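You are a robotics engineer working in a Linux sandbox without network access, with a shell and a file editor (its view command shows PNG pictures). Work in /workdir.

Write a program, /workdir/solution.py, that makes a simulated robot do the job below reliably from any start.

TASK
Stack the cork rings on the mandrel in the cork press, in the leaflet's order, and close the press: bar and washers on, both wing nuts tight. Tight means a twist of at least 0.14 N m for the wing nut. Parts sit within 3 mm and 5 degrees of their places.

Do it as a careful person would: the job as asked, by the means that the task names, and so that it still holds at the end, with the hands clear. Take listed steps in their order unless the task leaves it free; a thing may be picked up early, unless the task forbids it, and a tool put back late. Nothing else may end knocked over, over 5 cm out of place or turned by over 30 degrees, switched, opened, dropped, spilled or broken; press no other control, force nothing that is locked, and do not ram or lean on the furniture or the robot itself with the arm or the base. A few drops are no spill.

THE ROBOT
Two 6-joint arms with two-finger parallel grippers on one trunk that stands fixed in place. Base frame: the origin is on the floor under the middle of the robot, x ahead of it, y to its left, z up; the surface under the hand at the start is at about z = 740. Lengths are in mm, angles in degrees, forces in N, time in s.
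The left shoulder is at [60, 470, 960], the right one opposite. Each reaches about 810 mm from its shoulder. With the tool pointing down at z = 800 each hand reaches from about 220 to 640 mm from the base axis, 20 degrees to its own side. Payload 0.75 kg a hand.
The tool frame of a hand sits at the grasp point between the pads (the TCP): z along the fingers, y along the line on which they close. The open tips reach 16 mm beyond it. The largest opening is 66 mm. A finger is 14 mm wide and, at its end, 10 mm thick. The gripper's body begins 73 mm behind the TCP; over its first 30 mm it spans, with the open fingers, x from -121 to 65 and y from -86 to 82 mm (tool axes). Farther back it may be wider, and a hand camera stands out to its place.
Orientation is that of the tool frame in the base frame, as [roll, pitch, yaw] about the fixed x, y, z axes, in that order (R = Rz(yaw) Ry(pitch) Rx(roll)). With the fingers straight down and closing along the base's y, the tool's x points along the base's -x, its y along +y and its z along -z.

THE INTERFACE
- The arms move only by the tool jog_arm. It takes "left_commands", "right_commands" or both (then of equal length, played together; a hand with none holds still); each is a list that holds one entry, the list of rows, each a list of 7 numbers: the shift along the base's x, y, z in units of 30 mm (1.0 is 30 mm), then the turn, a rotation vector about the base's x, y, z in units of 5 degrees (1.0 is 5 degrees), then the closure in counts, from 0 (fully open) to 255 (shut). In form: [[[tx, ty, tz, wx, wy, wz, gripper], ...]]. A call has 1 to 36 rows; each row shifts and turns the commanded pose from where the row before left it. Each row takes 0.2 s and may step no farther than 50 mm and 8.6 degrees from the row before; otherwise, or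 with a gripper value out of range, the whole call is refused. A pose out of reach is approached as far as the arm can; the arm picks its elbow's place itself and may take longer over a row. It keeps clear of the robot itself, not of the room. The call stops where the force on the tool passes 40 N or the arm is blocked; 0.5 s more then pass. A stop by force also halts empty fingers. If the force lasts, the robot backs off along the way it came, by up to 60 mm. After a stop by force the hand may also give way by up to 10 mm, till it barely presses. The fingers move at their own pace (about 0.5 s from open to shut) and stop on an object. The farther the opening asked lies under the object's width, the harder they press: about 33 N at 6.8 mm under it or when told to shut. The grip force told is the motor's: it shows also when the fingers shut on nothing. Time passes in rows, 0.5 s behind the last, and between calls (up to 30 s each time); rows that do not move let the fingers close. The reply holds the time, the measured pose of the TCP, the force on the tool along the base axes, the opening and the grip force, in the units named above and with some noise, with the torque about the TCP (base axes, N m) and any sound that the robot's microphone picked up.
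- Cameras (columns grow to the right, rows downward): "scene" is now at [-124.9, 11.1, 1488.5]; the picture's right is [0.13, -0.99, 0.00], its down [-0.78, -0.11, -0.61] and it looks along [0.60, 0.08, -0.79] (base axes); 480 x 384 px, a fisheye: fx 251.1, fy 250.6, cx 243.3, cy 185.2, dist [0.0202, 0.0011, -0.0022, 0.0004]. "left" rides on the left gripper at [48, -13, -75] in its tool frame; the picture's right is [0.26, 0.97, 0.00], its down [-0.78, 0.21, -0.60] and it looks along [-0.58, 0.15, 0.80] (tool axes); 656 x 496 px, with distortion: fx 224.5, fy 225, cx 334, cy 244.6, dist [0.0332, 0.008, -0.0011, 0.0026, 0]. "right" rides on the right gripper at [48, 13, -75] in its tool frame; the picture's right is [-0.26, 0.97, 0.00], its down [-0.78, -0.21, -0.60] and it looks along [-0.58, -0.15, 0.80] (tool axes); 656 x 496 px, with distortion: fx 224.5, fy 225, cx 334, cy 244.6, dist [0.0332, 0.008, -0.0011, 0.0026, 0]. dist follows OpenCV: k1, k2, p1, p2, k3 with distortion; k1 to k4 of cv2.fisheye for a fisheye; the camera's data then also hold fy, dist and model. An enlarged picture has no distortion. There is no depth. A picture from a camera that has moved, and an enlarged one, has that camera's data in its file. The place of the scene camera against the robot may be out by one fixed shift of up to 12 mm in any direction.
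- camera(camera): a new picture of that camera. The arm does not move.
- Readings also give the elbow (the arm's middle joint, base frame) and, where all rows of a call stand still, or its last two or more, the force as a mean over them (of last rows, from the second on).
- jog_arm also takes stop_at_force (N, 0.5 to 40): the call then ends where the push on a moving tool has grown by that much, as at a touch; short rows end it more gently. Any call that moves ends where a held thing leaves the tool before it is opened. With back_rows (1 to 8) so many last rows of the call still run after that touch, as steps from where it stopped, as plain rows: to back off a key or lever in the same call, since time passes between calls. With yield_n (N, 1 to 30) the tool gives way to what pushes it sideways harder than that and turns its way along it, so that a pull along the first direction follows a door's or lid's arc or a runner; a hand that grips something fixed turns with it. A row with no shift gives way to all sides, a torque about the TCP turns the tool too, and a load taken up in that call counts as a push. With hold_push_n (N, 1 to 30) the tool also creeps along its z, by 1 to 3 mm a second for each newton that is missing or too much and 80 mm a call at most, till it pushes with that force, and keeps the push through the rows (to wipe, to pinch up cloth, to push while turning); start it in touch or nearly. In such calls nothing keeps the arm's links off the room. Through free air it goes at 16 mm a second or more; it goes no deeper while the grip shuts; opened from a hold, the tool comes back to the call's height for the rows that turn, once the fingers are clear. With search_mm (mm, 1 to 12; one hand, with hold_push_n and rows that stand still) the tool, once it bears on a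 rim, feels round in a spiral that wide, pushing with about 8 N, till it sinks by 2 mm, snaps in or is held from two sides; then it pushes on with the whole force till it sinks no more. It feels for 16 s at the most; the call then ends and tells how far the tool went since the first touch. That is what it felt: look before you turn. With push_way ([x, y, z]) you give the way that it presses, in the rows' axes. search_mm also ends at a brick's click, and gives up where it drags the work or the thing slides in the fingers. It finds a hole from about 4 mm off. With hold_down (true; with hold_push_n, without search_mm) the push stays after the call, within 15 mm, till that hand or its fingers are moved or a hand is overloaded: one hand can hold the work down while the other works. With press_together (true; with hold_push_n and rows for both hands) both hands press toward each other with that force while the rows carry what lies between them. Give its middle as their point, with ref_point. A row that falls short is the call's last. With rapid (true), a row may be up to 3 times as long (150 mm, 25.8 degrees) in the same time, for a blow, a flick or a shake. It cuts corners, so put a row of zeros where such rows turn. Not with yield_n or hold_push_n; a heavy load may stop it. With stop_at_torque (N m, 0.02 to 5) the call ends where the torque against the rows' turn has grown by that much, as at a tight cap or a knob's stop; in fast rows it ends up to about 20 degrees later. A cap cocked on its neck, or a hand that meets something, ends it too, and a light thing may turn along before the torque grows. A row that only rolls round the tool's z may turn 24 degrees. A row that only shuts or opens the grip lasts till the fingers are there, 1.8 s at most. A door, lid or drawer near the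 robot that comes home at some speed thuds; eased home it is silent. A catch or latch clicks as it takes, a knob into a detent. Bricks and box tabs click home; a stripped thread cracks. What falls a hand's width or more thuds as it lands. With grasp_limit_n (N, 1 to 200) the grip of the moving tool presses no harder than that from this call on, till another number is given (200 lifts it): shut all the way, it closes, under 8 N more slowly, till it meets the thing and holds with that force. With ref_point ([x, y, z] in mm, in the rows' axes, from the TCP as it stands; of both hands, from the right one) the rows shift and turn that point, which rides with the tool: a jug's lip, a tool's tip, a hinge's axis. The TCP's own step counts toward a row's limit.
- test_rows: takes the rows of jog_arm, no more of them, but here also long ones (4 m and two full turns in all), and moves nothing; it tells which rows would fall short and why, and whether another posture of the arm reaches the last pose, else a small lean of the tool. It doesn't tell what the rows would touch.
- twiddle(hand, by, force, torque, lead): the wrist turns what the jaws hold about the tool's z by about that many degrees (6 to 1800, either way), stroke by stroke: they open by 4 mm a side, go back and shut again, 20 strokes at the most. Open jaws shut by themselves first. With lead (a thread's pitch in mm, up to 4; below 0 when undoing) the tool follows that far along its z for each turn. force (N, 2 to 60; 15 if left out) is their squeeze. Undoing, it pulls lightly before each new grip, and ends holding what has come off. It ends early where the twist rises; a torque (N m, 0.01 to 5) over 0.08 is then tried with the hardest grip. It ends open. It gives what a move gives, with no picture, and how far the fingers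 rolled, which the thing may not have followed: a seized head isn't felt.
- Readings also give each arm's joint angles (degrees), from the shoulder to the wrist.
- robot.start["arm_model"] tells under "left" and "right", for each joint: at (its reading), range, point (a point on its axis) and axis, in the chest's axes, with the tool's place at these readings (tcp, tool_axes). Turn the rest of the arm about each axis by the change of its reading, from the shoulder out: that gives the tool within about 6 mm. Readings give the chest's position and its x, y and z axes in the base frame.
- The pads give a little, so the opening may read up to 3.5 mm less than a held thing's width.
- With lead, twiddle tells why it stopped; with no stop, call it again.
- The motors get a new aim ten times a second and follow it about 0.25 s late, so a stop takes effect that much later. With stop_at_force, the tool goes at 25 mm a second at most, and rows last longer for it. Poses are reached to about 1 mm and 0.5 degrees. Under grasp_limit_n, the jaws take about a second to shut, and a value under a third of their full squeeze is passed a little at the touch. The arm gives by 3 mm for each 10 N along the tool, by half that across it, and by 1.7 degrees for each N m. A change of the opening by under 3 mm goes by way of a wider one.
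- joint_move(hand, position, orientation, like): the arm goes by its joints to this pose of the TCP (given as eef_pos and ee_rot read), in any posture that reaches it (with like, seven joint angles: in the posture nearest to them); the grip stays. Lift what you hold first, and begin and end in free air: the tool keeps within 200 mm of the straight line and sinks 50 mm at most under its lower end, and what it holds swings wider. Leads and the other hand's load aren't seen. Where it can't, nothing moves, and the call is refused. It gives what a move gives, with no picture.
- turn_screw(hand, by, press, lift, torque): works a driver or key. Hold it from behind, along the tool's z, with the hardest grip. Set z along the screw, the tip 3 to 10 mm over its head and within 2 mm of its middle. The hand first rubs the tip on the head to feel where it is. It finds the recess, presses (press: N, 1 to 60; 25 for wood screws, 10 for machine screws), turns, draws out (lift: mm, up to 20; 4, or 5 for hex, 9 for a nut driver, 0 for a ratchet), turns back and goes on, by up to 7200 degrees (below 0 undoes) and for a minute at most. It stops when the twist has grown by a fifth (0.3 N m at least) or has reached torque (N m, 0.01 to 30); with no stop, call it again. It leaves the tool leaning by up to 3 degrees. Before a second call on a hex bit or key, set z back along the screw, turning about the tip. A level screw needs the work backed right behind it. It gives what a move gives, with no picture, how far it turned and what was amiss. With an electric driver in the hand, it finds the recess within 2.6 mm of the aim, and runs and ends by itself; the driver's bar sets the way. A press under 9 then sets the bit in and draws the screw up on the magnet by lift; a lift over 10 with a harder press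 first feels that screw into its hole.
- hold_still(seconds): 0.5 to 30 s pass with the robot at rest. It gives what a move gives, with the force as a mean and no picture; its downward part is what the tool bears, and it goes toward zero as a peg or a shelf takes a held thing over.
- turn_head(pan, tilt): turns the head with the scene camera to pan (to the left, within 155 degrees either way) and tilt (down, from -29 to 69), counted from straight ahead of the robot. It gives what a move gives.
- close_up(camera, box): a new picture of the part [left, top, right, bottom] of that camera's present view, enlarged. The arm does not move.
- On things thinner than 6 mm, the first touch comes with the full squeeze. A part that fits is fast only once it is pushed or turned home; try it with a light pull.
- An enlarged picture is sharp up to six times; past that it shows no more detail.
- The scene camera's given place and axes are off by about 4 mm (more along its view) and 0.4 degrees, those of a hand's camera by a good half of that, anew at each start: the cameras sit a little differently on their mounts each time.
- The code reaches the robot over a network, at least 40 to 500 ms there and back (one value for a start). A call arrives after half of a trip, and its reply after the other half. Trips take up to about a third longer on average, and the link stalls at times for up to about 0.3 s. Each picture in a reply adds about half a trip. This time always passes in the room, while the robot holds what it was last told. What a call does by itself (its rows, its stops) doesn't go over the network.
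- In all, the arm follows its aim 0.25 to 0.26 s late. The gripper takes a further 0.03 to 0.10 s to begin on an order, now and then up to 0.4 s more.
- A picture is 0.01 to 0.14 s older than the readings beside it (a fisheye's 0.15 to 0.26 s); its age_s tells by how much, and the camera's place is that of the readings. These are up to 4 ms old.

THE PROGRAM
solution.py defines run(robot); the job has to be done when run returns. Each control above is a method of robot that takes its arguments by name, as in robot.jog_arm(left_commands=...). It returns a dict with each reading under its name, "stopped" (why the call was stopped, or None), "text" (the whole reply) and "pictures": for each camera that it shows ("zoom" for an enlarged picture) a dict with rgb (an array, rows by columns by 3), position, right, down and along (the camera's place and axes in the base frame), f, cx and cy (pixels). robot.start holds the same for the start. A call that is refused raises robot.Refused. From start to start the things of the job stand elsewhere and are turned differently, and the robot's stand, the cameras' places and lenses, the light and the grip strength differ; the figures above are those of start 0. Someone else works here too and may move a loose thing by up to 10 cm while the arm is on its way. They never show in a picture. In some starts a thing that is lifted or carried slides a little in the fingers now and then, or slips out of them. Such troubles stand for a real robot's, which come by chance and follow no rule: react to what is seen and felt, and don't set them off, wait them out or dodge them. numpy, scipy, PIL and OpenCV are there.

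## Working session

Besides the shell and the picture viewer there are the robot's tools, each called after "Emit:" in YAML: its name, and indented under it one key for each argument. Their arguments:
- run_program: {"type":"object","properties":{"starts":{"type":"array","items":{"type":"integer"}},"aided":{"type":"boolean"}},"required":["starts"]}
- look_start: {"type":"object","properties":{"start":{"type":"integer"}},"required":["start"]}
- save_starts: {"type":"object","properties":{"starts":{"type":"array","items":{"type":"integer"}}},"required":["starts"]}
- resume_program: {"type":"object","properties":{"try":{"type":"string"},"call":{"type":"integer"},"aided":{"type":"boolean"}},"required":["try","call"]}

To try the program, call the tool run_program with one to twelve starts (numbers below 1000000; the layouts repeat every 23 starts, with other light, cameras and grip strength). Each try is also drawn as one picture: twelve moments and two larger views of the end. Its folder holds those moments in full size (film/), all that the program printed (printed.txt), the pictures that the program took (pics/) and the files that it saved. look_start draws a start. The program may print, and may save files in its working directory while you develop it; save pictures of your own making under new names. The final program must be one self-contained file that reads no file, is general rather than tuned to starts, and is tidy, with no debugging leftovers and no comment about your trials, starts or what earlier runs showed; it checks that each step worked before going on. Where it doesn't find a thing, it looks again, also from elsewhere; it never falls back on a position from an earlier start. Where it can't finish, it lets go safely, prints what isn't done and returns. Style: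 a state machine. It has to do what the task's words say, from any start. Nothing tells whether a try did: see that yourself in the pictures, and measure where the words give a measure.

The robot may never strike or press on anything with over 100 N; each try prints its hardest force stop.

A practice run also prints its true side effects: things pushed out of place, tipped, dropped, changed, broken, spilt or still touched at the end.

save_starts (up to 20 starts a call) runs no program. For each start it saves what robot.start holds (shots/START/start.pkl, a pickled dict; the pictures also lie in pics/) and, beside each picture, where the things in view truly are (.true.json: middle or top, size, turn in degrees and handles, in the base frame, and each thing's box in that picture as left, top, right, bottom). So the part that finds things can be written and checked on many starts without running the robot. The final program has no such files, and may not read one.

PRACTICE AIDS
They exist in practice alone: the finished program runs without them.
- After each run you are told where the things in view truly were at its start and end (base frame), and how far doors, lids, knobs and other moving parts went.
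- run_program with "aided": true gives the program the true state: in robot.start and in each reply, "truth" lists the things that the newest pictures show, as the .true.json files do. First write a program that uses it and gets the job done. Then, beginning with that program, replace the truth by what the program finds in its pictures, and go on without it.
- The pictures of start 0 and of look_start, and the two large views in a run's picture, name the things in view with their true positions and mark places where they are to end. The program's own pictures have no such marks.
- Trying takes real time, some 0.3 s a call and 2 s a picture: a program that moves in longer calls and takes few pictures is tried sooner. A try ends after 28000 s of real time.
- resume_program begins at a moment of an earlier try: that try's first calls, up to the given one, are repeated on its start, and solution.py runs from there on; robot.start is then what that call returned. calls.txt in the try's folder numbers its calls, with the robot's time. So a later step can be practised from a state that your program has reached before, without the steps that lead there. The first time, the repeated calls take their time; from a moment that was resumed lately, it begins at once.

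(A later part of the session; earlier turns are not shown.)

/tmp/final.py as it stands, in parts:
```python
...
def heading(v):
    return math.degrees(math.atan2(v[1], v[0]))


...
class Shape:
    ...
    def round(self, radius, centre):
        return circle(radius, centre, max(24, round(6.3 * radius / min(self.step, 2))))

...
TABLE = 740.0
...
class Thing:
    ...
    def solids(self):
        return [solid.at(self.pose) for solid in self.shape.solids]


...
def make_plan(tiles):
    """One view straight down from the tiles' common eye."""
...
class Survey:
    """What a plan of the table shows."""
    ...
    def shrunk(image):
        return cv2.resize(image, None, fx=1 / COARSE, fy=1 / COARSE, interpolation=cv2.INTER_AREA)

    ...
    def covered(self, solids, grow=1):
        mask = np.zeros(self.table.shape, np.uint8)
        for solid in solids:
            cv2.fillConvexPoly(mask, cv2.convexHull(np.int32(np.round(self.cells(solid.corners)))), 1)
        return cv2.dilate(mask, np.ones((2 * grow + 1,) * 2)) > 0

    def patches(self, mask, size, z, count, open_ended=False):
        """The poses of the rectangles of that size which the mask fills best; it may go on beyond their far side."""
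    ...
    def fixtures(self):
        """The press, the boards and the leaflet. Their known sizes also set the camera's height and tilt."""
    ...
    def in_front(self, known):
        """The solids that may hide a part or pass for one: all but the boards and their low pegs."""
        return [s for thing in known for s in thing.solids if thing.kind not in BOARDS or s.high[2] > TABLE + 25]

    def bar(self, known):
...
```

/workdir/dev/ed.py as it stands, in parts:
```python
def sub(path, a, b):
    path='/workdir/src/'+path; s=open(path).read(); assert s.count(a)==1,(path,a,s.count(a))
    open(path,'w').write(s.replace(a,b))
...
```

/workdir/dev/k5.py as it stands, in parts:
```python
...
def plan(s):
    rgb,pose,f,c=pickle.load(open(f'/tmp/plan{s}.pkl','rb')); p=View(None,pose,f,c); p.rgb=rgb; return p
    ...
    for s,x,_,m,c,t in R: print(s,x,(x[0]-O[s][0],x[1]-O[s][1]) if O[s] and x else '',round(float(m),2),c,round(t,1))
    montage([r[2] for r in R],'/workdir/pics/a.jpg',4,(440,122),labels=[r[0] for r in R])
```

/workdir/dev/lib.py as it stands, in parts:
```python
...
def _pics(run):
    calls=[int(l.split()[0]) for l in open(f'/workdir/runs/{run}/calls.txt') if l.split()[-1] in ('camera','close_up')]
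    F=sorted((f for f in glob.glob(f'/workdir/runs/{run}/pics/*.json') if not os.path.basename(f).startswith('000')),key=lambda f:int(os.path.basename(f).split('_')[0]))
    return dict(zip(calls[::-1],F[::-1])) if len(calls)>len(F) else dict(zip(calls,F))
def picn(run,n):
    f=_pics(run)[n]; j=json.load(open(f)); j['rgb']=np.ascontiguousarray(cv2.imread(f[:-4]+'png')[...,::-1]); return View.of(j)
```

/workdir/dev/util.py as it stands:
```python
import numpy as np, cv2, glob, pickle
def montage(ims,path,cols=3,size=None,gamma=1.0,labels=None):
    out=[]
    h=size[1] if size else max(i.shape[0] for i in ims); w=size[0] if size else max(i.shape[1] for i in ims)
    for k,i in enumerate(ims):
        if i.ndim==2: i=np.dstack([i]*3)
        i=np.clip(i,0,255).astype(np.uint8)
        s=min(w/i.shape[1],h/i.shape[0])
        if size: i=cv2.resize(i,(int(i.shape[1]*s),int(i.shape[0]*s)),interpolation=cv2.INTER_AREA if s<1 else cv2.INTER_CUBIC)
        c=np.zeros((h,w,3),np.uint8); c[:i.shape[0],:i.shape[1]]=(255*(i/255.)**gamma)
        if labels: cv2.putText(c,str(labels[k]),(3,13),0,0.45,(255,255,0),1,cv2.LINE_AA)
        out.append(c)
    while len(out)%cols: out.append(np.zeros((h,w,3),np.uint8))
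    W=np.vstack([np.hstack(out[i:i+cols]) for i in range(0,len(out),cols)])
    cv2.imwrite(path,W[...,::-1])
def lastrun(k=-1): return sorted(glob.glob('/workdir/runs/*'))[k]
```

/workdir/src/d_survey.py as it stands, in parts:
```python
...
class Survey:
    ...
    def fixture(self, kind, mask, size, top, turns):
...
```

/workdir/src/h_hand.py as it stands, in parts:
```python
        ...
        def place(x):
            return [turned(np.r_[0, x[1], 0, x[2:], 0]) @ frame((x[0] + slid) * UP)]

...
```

```bash
cd /workdir; sed -n 1,72p src/d_survey.py; sed -n 104,400p src/d_survey.py; cat dev/k6.py
```

```text
# ---------------------------------------------------------------------------------------------
# Finding the things in a plan of the table, pieced together from the scene camera's close-ups.
# ---------------------------------------------------------------------------------------------

PLAN_X, PLAN_Y, PLAN_PIXEL = (215, 890), (-735, 825), 0.625
COARSE = 3   # plan pixels to a pixel of the colour maps

# The logarithms of red, green and blue over those of the bare table.
TINT = {"burl": (-0.54, -0.89, -1.12), "red": (0.16, -0.86, -0.94), "plain": (0.28, 0.09, -0.27),
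        "green": (-0.92, -0.24, -0.74), "board": (0.09, -0.29, -0.77)}
# The boards' sizes, and the turns in which they look alike in outline.
BOARDS = {"ring board": ((198, 240), (0, 90)), "parts board": ((198, 210), (0, 90, 180, 270))}
BOOST = {"nut": 1.25}   # a nut's many faint edges keep its score low


def lacking(kinds, things):
    return list((Counter(kinds) - Counter(thing.kind for thing in things)).elements())


def make_plan(tiles):
    """One view straight down from the tiles' common eye."""
    eye = tiles[0].eye
    size = [round((high - low) / PLAN_PIXEL) for low, high in (PLAN_X, PLAN_Y)]
    plan = View(None, frame(eye, [[0, -1, 0], [-1, 0, 0], [0, 0, -1]]), [(eye[2] - TABLE) / PLAN_PIXEL] * 2,
                [(PLAN_Y[1] - eye[1]) / PLAN_PIXEL, (PLAN_X[1] - eye[0]) / PLAN_PIXEL])
    plan.rgb = np.zeros((*size, 3), np.uint8)

    def lens(view):
        return np.array([[view.focal[0], 0, view.centre[0]], [0, view.focal[1], view.centre[1]], [0, 0, 1]])

    for top in range(0, size[0], 200):
        strip = plan.rgb[top:top + 200]
        total = np.zeros((*strip.shape[:2], 4), np.float32)
        for tile in tiles:
            inside = np.pad(np.ones(np.subtract(tile.rgb.shape[:2], 4), np.uint8), 2)
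            for solid in tile.blinds:
                cv2.fillConvexPoly(inside, cv2.convexHull(np.int32(tile.project(solid.corners))), 0)
            weight = cv2.distanceTransform(inside, cv2.DIST_L1, 3)[..., None] ** 3
            mapping = lens(plan) @ plan.pose[:3, :3].T @ tile.pose[:3, :3] @ np.linalg.inv(lens(tile))
            mapping[1] -= top * mapping[2]
            total += cv2.warpPerspective(np.dstack([tile.rgb * weight, weight]), mapping, strip.shape[1::-1])
        strip[:] = total[..., :3] / (total[..., 3:] + 1e-6) + 0.5
    return plan


def blur(image, sigma):
    return cv2.GaussianBlur(image.astype(np.float32), (0, 0), sigma)


def peaks(response, count, radius, least):
    """The highest separate peaks of a map, as (column, row)."""
    response, found = response.copy(), []
    while len(found) < count and response.max() > least:
        found.append(cv2.minMaxLoc(response)[3])
        cv2.circle(response, found[-1], int(radius), -9, -1)
    return found


def attitudes(kind):
    """The ways in which a loose part may lie, in lots from the likeliest to the rarest."""
    def leaning(tilts, ways):
        return [rot(tilt * rot_z(way)[:, 0]) for tilt in tilts for way in ways]

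    if kind == "nut":
        upright = [rot_z(yaw) for yaw in range(0, 180, 15)]
        return (upright, [rot_z(yaw) @ rot([tilt, 0, 0]) for tilt in (90, 117) for yaw in range(0, 360, 15)],
                [lean @ turn for lean in leaning([24], range(0, 360, 60)) for turn in upright[::2]])
    if kind == "washer":
        return [np.eye(3)], leaning([15, 28, 40], range(0, 360, 40))
    return ([np.eye(3)], leaning([14, 28], range(0, 360, 45)),
            leaning([45], range(0, 360, 40)) + leaning([90], range(0, 180, 20)))

def upright(thing):
    """The same thing with its axis pointing up, if it is alike from both ends."""
    if thing.kind == "nut" or thing.pose[2, 2] >= 0:
        return thing
    return Thing(thing.kind, thing.pose @ frame(axes=rot_y(180)), thing.score)


def rested(thing, eye, solids, farther=12, nearer=30):
    """The thing moved along the line of sight, by so much at most, till it just lies on what is under it."""
    ray = unit(thing.place - eye)
    under = [s for s in solids if s.high[2] < max(TABLE + 25, thing.place[2] + 4)
             and span(s.middle, thing.place) < s.radius + 90]
    for along in np.arange(farther, -nearer, -0.5):
        moved = Thing(thing.kind, shifted(thing.pose, along * ray), thing.score)
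        if all(own.low[2] > TABLE and all(own.gap(s) > -0.8 for s in under) for own in moved.solids):
            return moved
    return thing


class Survey:
    """What a plan of the table shows."""

    def __init__(self, plan, phantoms=(), outline=None, known=()):
        """With the table's outline and some known things, a plan of a small part of it will do."""
        self.plan, self.phantoms, self.doubts, self.least = plan, phantoms, [], 0.55 * bool(known)
        self.colour = np.log(self.shrunk(plan.rgb) + np.float32(4))
        self.busy = self.shrunk(np.einsum("ijk,ijk->ij", plan.grain, plan.grain))
        if outline is None:
            self.ground, corners = self.bare_table()
            outline = self.point(corners, TABLE)
        self.outline = outline
        self.table = cv2.fillConvexPoly(np.zeros(self.busy.shape, np.uint8), np.int32(self.cells(outline).round()), 1)
        if known:
            self.table &= cv2.erode(np.uint8(self.shrunk(plan.rgb).any(2)), np.ones((5, 5)))
            bare = self.colour[self.table & ~self.covered(solids_of(known), 3) > 0]
            self.ground = np.median(bare, 0) if len(bare) else np.zeros(3)
        self.bright = (self.colour - self.ground)[..., 1] > 0.13

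    @staticmethod
    def shrunk(image):
        return cv2.resize(image, None, fx=1 / COARSE, fy=1 / COARSE, interpolation=cv2.INTER_AREA)

    def point(self, cell, z):
        return self.plan.hit((np.asarray(cell) + 0.5) * COARSE - 0.5, z)

    def cells(self, points):
        return (self.plan.project(points) + 0.5) / COARSE - 0.5

    def bare_table(self):
        """The colour that the bare table would have at each cell, and the cells at its corners."""
        rows, columns = self.colour.shape[:2]
        v, u = np.float32(np.mgrid[-1:1:rows * 1j, -1:1:columns * 1j])
        terms = np.stack([u ** i * v ** j for i in range(5) for j in range(3) if i + j < 5], -1)
        middle = self.colour[rows // 2:3 * rows // 4, columns // 5:4 * columns // 5].reshape(-1, 3)
        warmth = middle[:, 0] - middle[:, 2]
        self.ground = mean = np.median(middle[warmth < np.quantile(warmth, 0.4)], 0)
        plain = blur(self.busy, 6) < np.quantile(blur(self.busy, 6)[self.colour[..., 1] > mean[1] - 1], 0.6)
        for hue, brightness in ((0.06, 0.15), (0.05, 0.12), (0.05, 0.1), (0.04, 0.1), (0.04, 0.1)):
            bare = plain & (self.likeness((0, 0, 0), hue, brightness) > 0.3)
            known = terms[bare][::5]
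            self.ground = mean + terms @ np.linalg.solve(known.T @ known + 5 * np.eye(terms.shape[-1], dtype="f"),
                                                         known.T @ (self.colour[bare][::5] - mean))
        bare = cv2.morphologyEx(np.uint8(self.likeness((0, 0, 0), 0.07, 0.25) > 0.3), cv2.MORPH_OPEN, np.ones((7, 7)))
        return self.ground, self.largest_hull(bare)

    @staticmethod
    def largest_hull(mask):
        contours = cv2.findContours(mask, cv2.RETR_EXTERNAL, cv2.CHAIN_APPROX_SIMPLE)[0]
        return cv2.convexHull(max(contours, key=cv2.contourArea))[:, 0] if contours else np.zeros((1, 2), np.int32)

    def likeness(self, tint, hue=0.1, brightness=0.25):
        miss = self.colour - np.minimum(self.ground + np.float32(tint), np.log(np.float32(255)))
        level = miss.mean(2)
        return np.exp(-0.5 * (((miss - level[..., None]) ** 2).sum(2) / hue ** 2 + (level / brightness) ** 2))

    def covered(self, solids, grow=1):
        mask = np.zeros(self.table.shape, np.uint8)
        for solid in solids:
            cv2.fillConvexPoly(mask, cv2.convexHull(np.int32(np.round(self.cells(solid.corners)))), 1)
        return cv2.dilate(mask, np.ones((2 * grow + 1,) * 2)) > 0

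    def patches(self, mask, size, z, count, open_ended=False):
        """The poses of the rectangles of that size which the mask fills best; it may go on beyond their far side."""
        mask = cv2.resize(mask.astype(np.float32), None, fx=0.5, fy=0.5, interpolation=cv2.INTER_AREA)
        cell = 2 * COARSE * PLAN_PIXEL
        half = int(np.hypot(*size) / 2 / cell) + 6
        grid = -cell * np.moveaxis(np.mgrid[-half:half + 1, -half:half + 1], 0, -1)
        best, turn = np.zeros_like(mask), np.zeros_like(mask)
        for yaw in range(-45, 46, 2) if open_ended else range(-90, 90, 3):
            local = grid @ rot_z(yaw)[:2, :2]
            outside = (np.abs(local) - np.divide(size, 2)).max(-1)
            core, rim = outside < 0, (outside > 3) & (outside < 15) & ~(open_ended & (local[..., 0] > size[0] / 2))
            kernel = np.float32(core / core.sum() - 0.7 * rim / rim.sum())
            response = cv2.filter2D(mask, -1, kernel, borderType=cv2.BORDER_CONSTANT)
            turn[response > best], best = yaw, np.maximum(best, response)
        return [frame(self.point((2 * u + 0.5, 2 * v + 0.5), z), rot_z(turn[v, u]))
                for u, v in peaks(best, count, 12, 0.25 if open_ended else 0.1)]

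    def farther(self, pose, distance):
        return shifted(pose, distance * unit(pose[:3, 3] - self.plan.eye))

    def fixture(self, kind, mask, size, top, turns):
        guesses = [patch @ frame(-top * UP, rot_z(turn))
                   for patch in self.patches(mask, size, TABLE + top, 2) for turn in turns]
        thing = Thing(kind, np.eye(4), 0.0)
        for keep in (4, 3)[:len(guesses)]:
            thing = best_match(self.plan, kind, guesses, 15, [8, 8, 6, 0.5, 0.5, 3], (), keep)[1]
            guesses = [self.farther(thing.pose, distance) for distance in (-14, -7, 0, 7, 14)]
        return thing

    def board(self, kind, free):
        size, turns = BOARDS[kind]
        return self.fixture(kind, (self.likeness(TINT["board"], 0.13, 0.25) > 0.25) & free, size, 8, turns)

    def revisit(self, fixture, solids):
        """A known fixture where it now stands: a board may have been moved."""
        if fixture.kind not in BOARDS:
            return fixture
        fit, _ = fit_pose([self.plan], fixture.shape, fixture.pose, [1, 1, 0, 0, 0, 0.3], (3, 2, 1.5), solids)
        if fit.score > 0.45:
            return fixture
        found = self.board(fixture.kind, self.table)
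        foot = self.plan.hit(self.plan.project(found.place), TABLE)
        return Thing(found.kind, frame(foot, rot_z(heading(found.pose[:3, 0])))) if found.score > 0.5 else fixture

    def leaflet(self):
        """The leaflet, from the lowest strip of the one large bright sheet."""
        sheet = np.clip((self.colour - self.ground)[..., :2].mean(2) / 0.15 - 0.3, 0, 1) * self.table
        return [Thing("leaflet", strip @ frame([-30, 0, -4]))
                for strip in self.patches(sheet, (70, 436), TABLE + 4, 1, True)]

    def fixtures(self):
        """The press, the boards and the leaflet. Their known sizes also set the camera's height and tilt."""
        leaflet = self.leaflet()
        free = self.table & ~self.covered(solids_of(leaflet), 3)
        things = [self.fixture("press", self.bright & free, (64, 160), BLOCK_TOP - 2, (0,)),
                  *(self.board(kind, free) for kind in BOARDS)]
        things = [thing for thing in things if thing.score > 0.3]
        eye = self.plan.eye.copy()

        def camera(x):
            return nudged(self.plan.pose, np.r_[0, 0, x[:3], 0])

        def level(thing, x):
            foot = eye + (thing.place - eye) * (TABLE - eye[2]) / (thing.place[2] - eye[2])
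            return frame(foot + [*x[:2], 0], rot_z(heading(thing.pose[:3, 0]) + x[2]))

        def place(x):
            back = self.plan.pose @ inverse(camera(x))
            return [back @ level(thing, x[3 * k + 3:]) for k, thing in enumerate(things)]

        if things:
            x = snap([(self.plan, thing.shape) for thing in things], place,
                     [10, 0.5, 0.5] + [15, 15, 1] * len(things), (4, 3, 2, 1.5, 1.5)).x
            things = [Thing(thing.kind, level(thing, x[3 * k + 3:]), thing.score) for k, thing in enumerate(things)]
            self.plan.pose = camera(x)
        return things + self.leaflet()

    def floor(self, cell, known):
        """The height of the table, or of a board, at that cell."""
        point = self.point(cell, TABLE + 6)
        return TABLE + 8 * any(thing.kind in BOARDS and thing.solids[0].holds(point) for thing in known)

    def in_front(self, known):
        """The solids that may hide a part or pass for one: all but the boards and their low pegs."""
        return [s for thing in known for s in thing.solids if thing.kind not in BOARDS or s.high[2] > TABLE + 25]

    def bar(self, known):
        tall = self.in_front(known)
        wood = self.bright & self.table & ~self.covered(tall, 2)
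        finds = []
        for patch in self.patches(wood, (32, 156), TABLE + 16, 2):
            for lean, tilts in ((1, [(0, 0)]), (6, [(p, r) for p in (-7, 0, 7) for r in (-20, 0, 20, 90)])):
                guesses = [self.farther(patch @ frame([0, 0, -5], rot([*tilt, yaw])), distance)
                           for tilt in tilts for yaw in (-2, 0, 2) for distance in (-5, 5)]
                evidence, bar = best_match(self.plan, "bar", guesses, 12, [5, 5, 4, lean, lean, 4], tall, 2 + lean)
                finds.append((evidence * (1.05 if lean == 1 else 1), bar))
        if not finds:
            return []
        bar = max(finds, key=lambda f: f[0])[1]
        return [rested(upright(bar), self.plan.eye, solids_of(known))] if bar.score > 0.35 else []

    def rings(self, known, wanted):
        tall = self.in_front(known)
        free = self.table & ~self.covered(tall)
        likeness = {kind: self.likeness(TINT[kind], 0.13 if kind in ("red", "green") else 0.09, 0.3) for kind in RINGS}
        likeness["plain"] *= likeness["plain"] > self.likeness(TINT["board"], 0.09, 0.3)
        found = []
        for kind in (kind for kind in RINGS if wanted.count(kind)):
            blob = blur(likeness[kind] * free, 4) - blur(likeness[kind] * free, 12)
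            for cell in peaks(blob, wanted.count(kind) + 4, 9, max(0.03, 0.2 * blob.max())):
                centre = self.point(cell, self.floor(cell, known) + HEIGHT[kind] * 0.8) - 0.3 * HEIGHT[kind] * UP
                if len(self.choose(found, (), [kind] * wanted.count(kind), 0.6)) == wanted.count(kind):
                    break
                ring = recognise(self.plan, kind, centre, 10, tall)
                face = self.cells(apply(ring.pose, circle(10, HEIGHT[kind] / 2 * UP, 24)[:, 0]))
                share = np.quantile(View.sample(likeness[kind], face), 0.75)
                found.append(Thing(kind, ring.pose, ring.score * min(1, 0.4 + 2 * share)))
        return self.choose(found, known, wanted, 0.38)

    def unexplained(self, known):
        """The strength of the edges on the table that the known things don't account for."""
        explained = np.uint8(self.covered(self.in_front(known), 2) | (cv2.erode(self.table, np.ones((7, 7))) == 0))
        for board in (thing for thing in known if thing.kind in BOARDS):
            for cell in self.cells(apply(board.pose, self.plan.outline(board.shape, board.pose)[0])):
                cv2.circle(explained, tuple(map(int, np.round(cell))), 2, 1, -1)
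        return self.busy * (explained == 0)

    def fittings(self, known, wanted):
        """Washers and nuts: sought wherever there are round edges, or any that aren't explained."""
        x, y = np.meshgrid(*[np.arange(-23, 24) * PLAN_PIXEL] * 2)
        rims = sum(np.exp(-((np.hypot(x, y) - radius) / 0.7) ** 2) for radius in (4.6, 11.8))
        kernels = [np.float32(wave(2 * np.arctan2(y, x)) * rims / rims.sum()) for wave in (np.cos, np.sin)]
        rounds = sum(cv2.filter2D(self.plan.grain[..., k], -1, kernel) for k, kernel in enumerate(kernels))
        rounds = self.shrunk(cv2.dilate(rounds, np.ones((3, 3)))) * self.table
        rounds[self.covered(solids_of(t for t in known if t.kind not in FIXTURES[:3]))] = 0
        found = []
        for cell in peaks(rounds, 6, 9, 0.08) + peaks(blur(self.unexplained(known), 4), 12, 9, 0.012):
            if any(thing.score > 0.6 and span(self.point(cell, thing.place[2]), thing.place) < 18 for thing in found):
                continue
            sure = [thing.kind for thing in self.choose(found, (), wanted, 0.7)]
            for kind in (kind for kind in ("washer", "nut") if sure.count(kind) < wanted.count(kind)):
                centre = self.point(cell, self.floor(cell, known) + HEIGHT[kind] * 0.8) - 0.3 * HEIGHT[kind] * UP
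                thing = recognise(self.plan, kind, centre, 12, self.in_front(known))
                found.append(Thing(kind, thing.pose, thing.score * BOOST.get(kind, 1)))
                if found[-1].score > 0.7:
                    break
        self.doubts += [thing.place for thing in sorted(found, key=lambda t: -t.score) if 0.3 < thing.score <= 0.5]
        return self.choose(found, known, wanted, 0.5)

    def disproved(self, part):
        """Whether a find repeats one that turned out false; a clear one gets a second chance."""
        return sum(t.kind == part.kind and span(t.place, part.place) < 6 for t in self.phantoms) > (part.score > 0.7)

    def choose(self, found, known, wanted, least):
        """The best of the finds that don't overlap, and of each kind no more than are wanted."""
        chosen, taken = [], [solid for solid in self.in_front(known) if solid.high[2] > TABLE + 5]
        for thing in sorted(found, key=lambda t: -t.score):
            room = sum(t.kind == thing.kind for t in chosen) < wanted.count(thing.kind)
            free = all(own.gap(solid) > -3.5 for solid in taken for own in thing.solids)
            if room and free and thing.score > max(least, self.least):
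                part = rested(thing, self.plan.eye, solids_of(known))
                if not self.disproved(part) and all(span(part.place, other.place) > 18 for other in chosen):
                    chosen.append(part)
        return chosen

    def mandrel(self, known):
        for board in (thing for thing in known if thing.kind == "parts board"):
            pose = frame(apply(board.pose, STAND + HEIGHT["mandrel"] / 2 * UP))
            sigma = [0.7, 0.7, 0.3, 0.7, 0.7, 0]
            fit, pose = fit_pose([self.plan], SHAPES["mandrel"], pose, sigma, solids=board.solids)
            if fit.score > 0.25:
                return [Thing("mandrel", pose, fit.score)]
        return []

    def fallen_mandrel(self, known):
        patches = self.patches(self.unexplained(known) > 0.05, (9, 176), TABLE + ROD, 4)
        guesses = [patch @ frame(axes=rot([90, 0, 0]) @ rot_y(yaw)) for patch in patches for yaw in (-1.5, 1.5)]
        if not guesses:
            return []
        rod = best_match(self.plan, "mandrel", guesses, 12, [5, 5, 3, 3, 3, 3], self.in_front(known))[1]
        return [rested(rod, self.plan.eye, solids_of(known))] if rod.score > 0.45 else []

    def strays(self, known, wanted):
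        """Small parts that have fallen on the press's block, or on the bar in the press."""
        solids, found = solids_of(known), []
        ledges = [thing.pose @ frame([x, y, BLOCK_TOP]) for thing in known if thing.kind == "press"
                  for x in (-20, 0, 20) for y in range(-70, 71, 20)]
        ledges += [thing.pose @ frame([0, y, HEIGHT["bar"] / 2]) for thing in known
                   if thing.kind == "bar" and thing.place[2] > TABLE + 100 for y in range(-70, 71, 20)]
        for ledge, kind in product(ledges, sorted(set(wanted) - {"mandrel", "bar"})):
            centre = apply(ledge, HEIGHT[kind] / 2 * UP)
            pixel = self.plan.project(centre)
            if (self.plan.margin(pixel) > 0 and View.sample(self.plan.rgb, pixel).any()
                    and not any(solid.hides(self.plan.eye, centre[None])[0] for solid in solids)):
                thing = recognise(self.plan, kind, centre, 12, solids)
                new = all(np.linalg.norm(np.cross(other.place - self.plan.eye, unit(thing.place - self.plan.eye))) > 10
                          for other in known if other.kind == kind)
                if new and abs(min(solid.low[2] for solid in thing.solids) - ledge[2, 3]) < 7:
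                    found.append(Thing(kind, thing.pose, thing.score * BOOST.get(kind, 1)))
        return self.choose(found, known, wanted, 0.6)

    def parts(self, known, wanted, dropped=False):
        """The loose parts of the wanted kinds, one entry of wanted for each; dropped ones may lie on the press."""
        found = self.mandrel(known) if "mandrel" in wanted else []
        found += self.bar(known + found) if "bar" in wanted else []
        found += self.rings(known + found, wanted)
        if "mandrel" in wanted and all(thing.kind != "mandrel" for thing in found):
            found += self.fallen_mandrel(known + found)
        found += self.fittings(known + found, wanted)
        found += self.strays(known + found, lacking(wanted, found)) if dropped else []
        return [part for part in found if not self.disproved(part)]


from lib import *
from multiprocessing import Pool
from k5 import plan
import lib
cv2.setNumThreads(1)
def one(s):
    p=plan(s); S=Survey(p); F=S.fixtures(); P=S.parts(F,ORDER)
    pickle.dump((F,P),open(f'/tmp/sv{s}.pk','wb')) if 0 else 0
    return f'{s} L{s%1000%23} fix {np.round([f.score for f in F],2)} missing {lacking(ORDER,P)} doubts {np.round(S.doubts[:3]).tolist()} '+' '.join(f'{t.kind}{t.place.round()}t{t.tilt:.0f}:{t.score:.2f}' for t in P if t.kind in('nut','washer') or t.score<.55)
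if __name__=='__main__':
    with Pool(2) as p:
        for t in p.imap(one,[int(a) for a in sys.argv[1:]]): print(t,flush=True)
```

```bash
cd /workdir/dev; export OMP_NUM_THREADS=1 OPENBLAS_NUM_THREADS=1; cat k5.py | head -30; cat > n3.py <<'EOF'
from lib import *
run = sys.argv[1]
tiles = [picn(run, n) for n in sorted(_p for _p in __import__('lib')._pics(run))[:10]]
p = make_plan(tiles); S = Survey(p); F = S.fixtures()
tall = S.in_front(F); wood = S.bright & S.table & ~S.covered(tall, 2)
print([ (pt[:3,3].round(), round(heading(pt[:3,0]))) for pt in S.patches(wood, (32,156), TABLE+16, 6)])
print([(t.kind, t.place.round()) for t in F])
im = S.shrunk(p.rgb).copy(); im2 = im.copy(); im2[wood > 0] = (255, 0, 255)
cv2.imwrite('/workdir/pics/a.jpg', np.vstack([im, im2])[..., ::-1])
EOF
python3 n3.py 040_start94
```

```text
from lib import *
from multiprocessing import Pool
import lib
cv2.setNumThreads(1)
def plan(s):
    rgb,pose,f,c=pickle.load(open(f'/tmp/plan{s}.pkl','rb')); p=View(None,pose,f,c); p.rgb=rgb; return p
old=lib.peaks; V={}
def pk(r,*a): V['m']=r.max(); return old(r,*a)
lib.peaks=pk
def one(s):
    p=plan(s); S=Survey(p); t=time.process_time(); L=S.leaflet(); t=time.process_time()-t
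    im=S.shrunk(p.rgb).copy(); c=None
    if L:
        cv2.polylines(im,[cv2.convexHull(np.int32(S.cells(L[0].solids[0].corners)))],True,(255,0,0),2)
        d=(S.colour-S.ground)[S.covered(L[0].solids,0)]; c=np.quantile(d,.6,axis=0)
    return s,(L[0].place[:2].round(),round(heading(L[0].pose[:3,0]))) if L else None,im[:230],V['m'],c,t
if __name__=='__main__':
    O={r[0]:r[1] for r in pickle.load(open('/tmp/leaf.pkl','rb'))}
    with Pool(2) as p: R=p.map(one,list(O))
    for s,x,_,m,c,t in R: print(s,x,(x[0]-O[s][0],x[1]-O[s][1]) if O[s] and x else '',round(float(m),2),c,round(t,1))
    montage([r[2] for r in R],'/workdir/pics/a.jpg',4,(440,122),labels=[r[0] for r in R])
[(array([289., 530., 756.]), 0), (array([292., 573., 756.]), 0), (array([289., 483., 756.]), -3), (array([ 433., -245.,  756.]), -24), (array([614., 594., 756.]), -87), (array([ 415., -286.,  756.]), -27)]
[('press', array([479.,  17., 740.])), ('ring board', array([479., 287., 740.])), ('parts board', array([ 473., -240.,  740.])), ('leaflet', array([699.,  67., 740.]))]
```

View /workdir/pics/a.jpg

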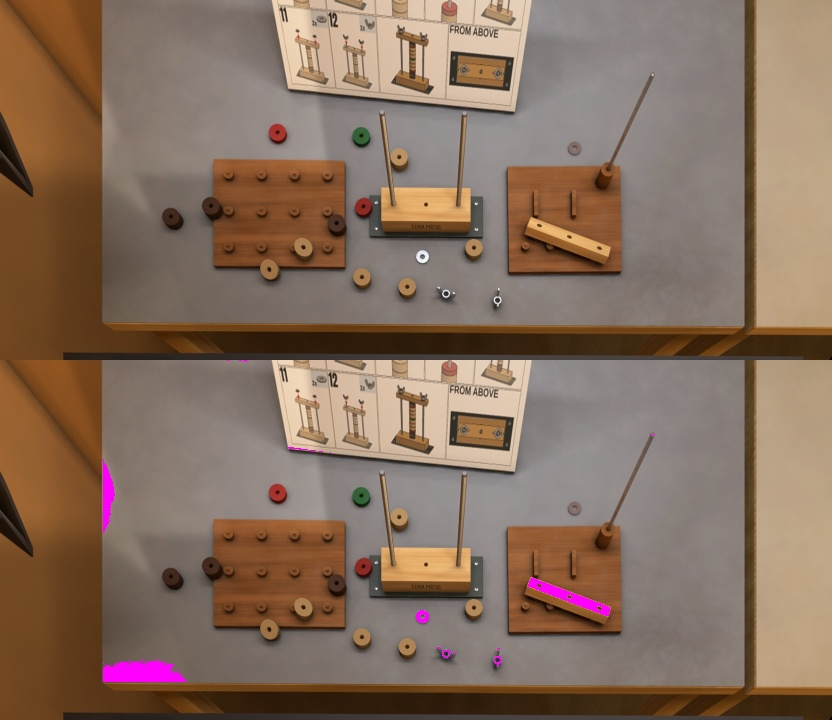

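```bash
cd /workdir/dev; export OMP_NUM_THREADS=1 OPENBLAS_NUM_THREADS=1; ls /tmp/plan*.pkl | wc -l; cat > n4.py <<'EOF'
from lib import *
from multiprocessing import Pool
from k5 import plan
import lib
cv2.setNumThreads(1)
def one(s):
    if isinstance(s, str): p = make_plan([picn(s, n) for n in sorted(lib._pics(s))[:10]])
    else: p = plan(s)
    S = Survey(p); F = S.fixtures(); B = S.bar(F)
    ex = (S.colour - S.ground)
    out = f'{s} press {F[0].place.round()[:2]} {F[0].score:.2f} '
    for t in [F[0]] + B:
        m = S.covered(t.solids[1:2] if t.kind == 'press' else t.solids[:1], 0) & S.bright
        w = (ex[..., 0] - ex[..., 2])[m]
        out += f' {t.kind} {t.place.round()[:2]} {t.score:.2f} n{m.sum()} warm {np.quantile(w, [.05, .5]).round(2) if m.any() else 0}'
    return out
if __name__ == '__main__':
    S = [int(os.path.basename(f)[4:-4]) for f in sorted(glob.glob('/tmp/plan*.pkl'))] + [os.path.basename(d) for d in sorted(glob.glob('/workdir/runs/040_*') + glob.glob('/workdir/runs/039_*'))]
    with Pool(2) as p:
        for t in p.imap(one, S): print(t, flush=True)
EOF
time python3 n4.py > /tmp/n4a.txt; cut -c1-170 /tmp/n4a.txt | sed 's/press \[[^p]*press/press/'
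```

```text
43
0 press [473.  20.] 0.80 n2505 warm [0.61 0.7 ] bar [316. -31.] 0.87 n1314 warm [0.55 0.63]
1 press [426.  15.] 0.79 n2398 warm [0.31 0.43] bar [ 505. -151.] 0.80 n1213 warm [0.25 0.3 ]
10 press [423. -30.] 0.77 n2457 warm [0.57 0.67] bar [ 497. -184.] 0.86 n1342 warm [0.53 0.57]
100 press [428.  69.] 0.82 n2295 warm [0.54 0.64] bar [568. -70.] 0.72 n1302 warm [0.42 0.51]
104 press [475.  15.] 0.85 n2355 warm [0.52 0.61] bar [ 616. -198.] 0.75 n1331 warm [0.49 0.53]
1096 press [529. -27.] 0.71 n2566 warm [0.29 0.41] bar [ 472. -483.] 0.81 n1238 warm [0.35 0.42]
11 press [473. 219.] 0.76 n2510 warm [0.59 0.68] bar [598. -46.] 0.80 n1203 warm [0.51 0.61]
12 press [477.  25.] 0.85 n2509 warm [0.62 0.71] bar [ 617. -188.] 0.85 n1341 warm [0.6  0.66]
13 press [ 430. -180.] 0.80 n2570 warm [0.25 0.38] bar [ 447. -376.] 0.83 n1325 warm [0.26 0.34]
14 press [423. -32.] 0.76 n2355 warm [0.42 0.55] bar [ 498. -279.] 0.75 n1266 warm [0.36 0.45]
15 press [422. -30.] 0.80 n2547 warm [0.48 0.59] bar [ 356. -182.] 0.89 n1342 warm [0.5  0.56]
16 press [431. -35.] 0.79 n2481 warm [0.36 0.47] bar [ 390. -200.] 0.72 n1343 warm [0.34 0.38]
17 press [477. 127.] 0.75 n2360 warm [0.51 0.61] bar [317. -53.] 0.94 n1275 warm [0.47 0.53]
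18 press [475.  23.] 0.75 n2434 warm [0.62 0.7 ] bar [342. -85.] 0.91 n1322 warm [0.58 0.64]
19 press [480. -80.] 0.74 n2427 warm [0.51 0.62] bar [ 597. -227.] 0.76 n1248 warm [0.33 0.49]
2 press [478.  24.] 0.74 n2652 warm [0.18 0.29] bar [ 422. -234.] 0.85 n818 warm [0.16 0.24]
20 press [472. -81.] 0.76 n2501 warm [0.57 0.68] bar [ 341. -299.] 0.88 n1171 warm [0.63 0.69]
21 press [476. -79.] 0.75 n2513 warm [0.42 0.55] bar [ 356. -309.] 0.84 n1125 warm [0.5  0.61]
22 press [529. -31.] 0.73 n2347 warm [0.56 0.67] bar [ 682. -301.] 0.74 n1310 warm [0.45 0.57]
23 press [478.  24.] 0.78 n2516 warm [0.59 0.69] bar [321. -27.] 0.90 n1279 warm [0.57 0.65]
3 press [418. -30.] 0.78 n2497 warm [0.46 0.59] bar [ 514. -463.] 0.77 n1268 warm [0.46 0.53]
4 press [527. -35.] 0.72 n2724 warm [0.56 0.68] bar [ 468. -491.] 0.82 n1317 warm [0.57 0.65]
5 press [477. -79.] 0.74 n2455 warm [0.61 0.71] bar [ 374. -214.] 0.87 n1236 warm [0.57 0.66]
51 press [472. -81.] 0.73 n2415 warm [0.51 0.63] bar [ 368. -217.] 0.88 n1256 warm [0.51 0.56]
57 press [465. 217.] 0.78 n2418 warm [0.48 0.61] bar [589. -49.] 0.87 n1176 warm [0.41 0.48]
58 press [476.  25.] 0.79 n2405 warm [0.37 0.49] bar [ 617. -187.] 0.76 n1348 warm [0.32 0.37]
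6 press [ 436. -129.] 0.80 n2460 warm [0.43 0.55] bar [ 523. -319.] 0.81 n1303 warm [0.36 0.41]
63 press [472. 119.] 0.79 n2083 warm [0.59 0.68] bar [314. -61.] 0.88 n1283 warm [0.52 0.59]
65 press [476. -80.] 0.71 n2458 warm [0.56 0.67] bar [ 593. -236.] 0.55 n1177 warm [0.43 0.54]
67 press [470. -84.] 0.79 n2466 warm [0.38 0.5 ] bar [ 349. -313.] 0.89 n1301 warm [0.4  0.51]
7 press [380. -35.] 0.81 n2488 warm [0.6  0.68] bar [ 492. -131.] 0.83 n1141 warm [0.51 0.61]
71 press [470.  13.] 0.78 n2332 warm [0.44 0.55] bar [ 414. -245.] 0.88 n797 warm [0.43 0.53]
74 press [481. -81.] 0.76 n2370 warm [0.54 0.65] bar [ 377. -217.] 0.86 n1244 warm [0.5  0.57]
8 press [423.  71.] 0.81 n2576 warm [0.51 0.61] bar [565. -67.] 0.63 n1322 warm [0.4  0.48]
80 press [475. 221.] 0.76 n1802 warm [0.57 0.67] bar [599. -45.] 0.81 n1192 warm [0.49 0.57]
81 press [477.  30.] 0.79 n2368 warm [0.6  0.69] bar [ 619. -182.] 0.81 n1315 warm [0.57 0.61]
86 press [474. 121.] 0.77 n2315 warm [0.59 0.68] bar [316. -60.] 0.94 n1270 warm [0.55 0.62]
9 press [482.  26.] 0.76 n2341 warm [0.59 0.69] bar [ 407. -364.] 0.90 n1274 warm [0.58 0.65]
90 press [469. -75.] 0.79 n2449 warm [0.41 0.53] bar [ 349. -305.] 0.85 n1331 warm [0.44 0.52]
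93 press [426.  23.] 0.77 n2493 warm [0.63 0.71] bar [ 506. -142.] 0.83 n1214 warm [0.53 0.65]
96 press [530. -29.] 0.72 n2498 warm [0.28 0.4 ] bar [ 473. -485.] 0.74 n1243 warm [0.35 0.42]
98 press [ 428. -132.] 0.77 n2553 warm [0.37 0.5 ] bar [ 513. -322.] 0.70 n1304 warm [0.34 0.4 ]
99 press [371. -34.] 0.82 n2445 warm [0.51 0.6 ] bar [ 483. -131.] 0.79 n1135 warm [0.44 0.5 ]
039_start101 press [469.  18.] 0.78 n2301 warm [0.63 0.71] bar [ 392. -372.] 0.92 n1031 warm [0.63 0.7 ]
039_start102 press [430. -30.] 0.79 n2556 warm [0.42 0.53] bar [ 503. -184.] 0.73 n1340 warm [0.35 0.4 ]
039_start105 press [ 424. -181.] 0.83 n2465 warm [0.33 0.45] bar [ 441. -378.] 0.83 n1291 warm [0.4  0.49]
039_start106 press [423. -27.] 0.78 n2582 warm [0.31 0.43] bar [ 497. -274.] 0.79 n1349 warm [0.25 0.33]
039_start107 press [422. -33.] 0.81 n2449 warm [0.62 0.7 ] bar [ 355. -185.] 0.89 n1320 warm [0.59 0.67]
039_start110 press [469.  23.] 0.80 n2398 warm [0.58 0.67] bar [335. -85.] 0.91 n1312 warm [0.54 0.6 ]
040_start109 press [472. 122.] 0.75 n2177 warm [0.38 0.5 ] bar [313. -59.] 0.93 n1292 warm [0.3  0.35]
040_start112 press [479. -73.] 0.74 n2479 warm [0.44 0.55] bar [ 348. -290.] 0.81 n1183 warm [0.47 0.6 ]
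040_start113 press [485. -77.] 0.75 n2572 warm [0.43 0.54] bar [ 365. -306.] 0.81 n1322 warm [0.47 0.51]
040_start114 press [524. -25.] 0.72 n2398 warm [0.55 0.66] bar [ 676. -296.] 0.62 n1280 warm [0.47 0.59]
040_start119 press [519. -38.] 0.70 n2504 warm [0.36 0.48] bar [ 460. -493.] 0.75 n1257 warm [0.37 0.45]
040_start94 press [479.  17.] 0.78 n2274 warm [0.6  0.68] bar [283. 525.] 0.39 n1391 warm [-0.04 -0.02]
real	9m39.258s
user	18m22.823s
sys	0m12.513s
```

```bash
cd /workdir/dev; cat > e2.py <<'EOF'
from ed import *
sub('d_survey.py', '''        self.bright = (self.colour - self.ground)[..., 1] > 0.13
''', '''        red, green, blue = np.moveaxis(self.colour - self.ground, 2, 0)
        self.pale_wood = (green > 0.13) & (red - blue > 0.08)
''')
sub('d_survey.py', 'self.fixture("press", self.bright & free,', 'self.fixture("press", self.pale_wood & free,')
sub('d_survey.py', 'wood = self.bright & self.table', 'wood = self.pale_wood & self.table')
EOF
python3 e2.py; grep -n "bright\b" ../src/*.py; export OMP_NUM_THREADS=1 OPENBLAS_NUM_THREADS=1; cat > n5.py <<'EOF'
from lib import *
import lib
from k5 import plan
for p in (make_plan([picn('040_start94', n) for n in sorted(lib._pics('040_start94'))[:10]]), plan(2)):
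    S = Survey(p); F = S.fixtures(); print([(t.kind, t.place.round(), round(t.score or 0, 2)) for t in F + S.bar(F)])
EOF
python3 n5.py; cd ..; cat dev/x5.py; dev/mk.sh dev/hooks.py dev/x5.py; df -h /workdir | tail -1
```

```text
../src/d_survey.py:231:        """The leaflet, from the lowest strip of the one large bright sheet."""
[('press', array([479.,  17., 740.]), np.float64(0.78)), ('ring board', array([479., 287., 740.]), np.float64(0.67)), ('parts board', array([ 473., -240.,  740.]), np.float64(0.78)), ('leaflet', array([699.,  67., 740.]), 1.0), ('bar', array([ 423., -241.,  760.]), np.float64(0.9))]
[('press', array([478.,  24., 740.]), np.float64(0.74)), ('ring board', array([478., 295., 740.]), np.float64(0.63)), ('parts board', array([ 472., -233.,  740.]), np.float64(0.76)), ('leaflet', array([699.,  74., 740.]), 1.0), ('bar', array([ 422., -234.,  761.]), np.float64(0.85))]
def run(robot):
    CUR['limit'] = 3700
    robot = CUR['robot'] = Tap(robot); job = Job(robot)
    try: job.run()
    except Exception: log(traceback.format_exc()); print('CRASH')
    log('END', len(job.bench.placed), job.done, 'real', time.time() - T0, 'cpu', time.process_time(), 'mem', resource.getrusage(resource.RUSAGE_SELF).ru_maxrss)
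2885 /workdir/solution.py
/dev/vda        252G  6.0G   76G   8% /
```

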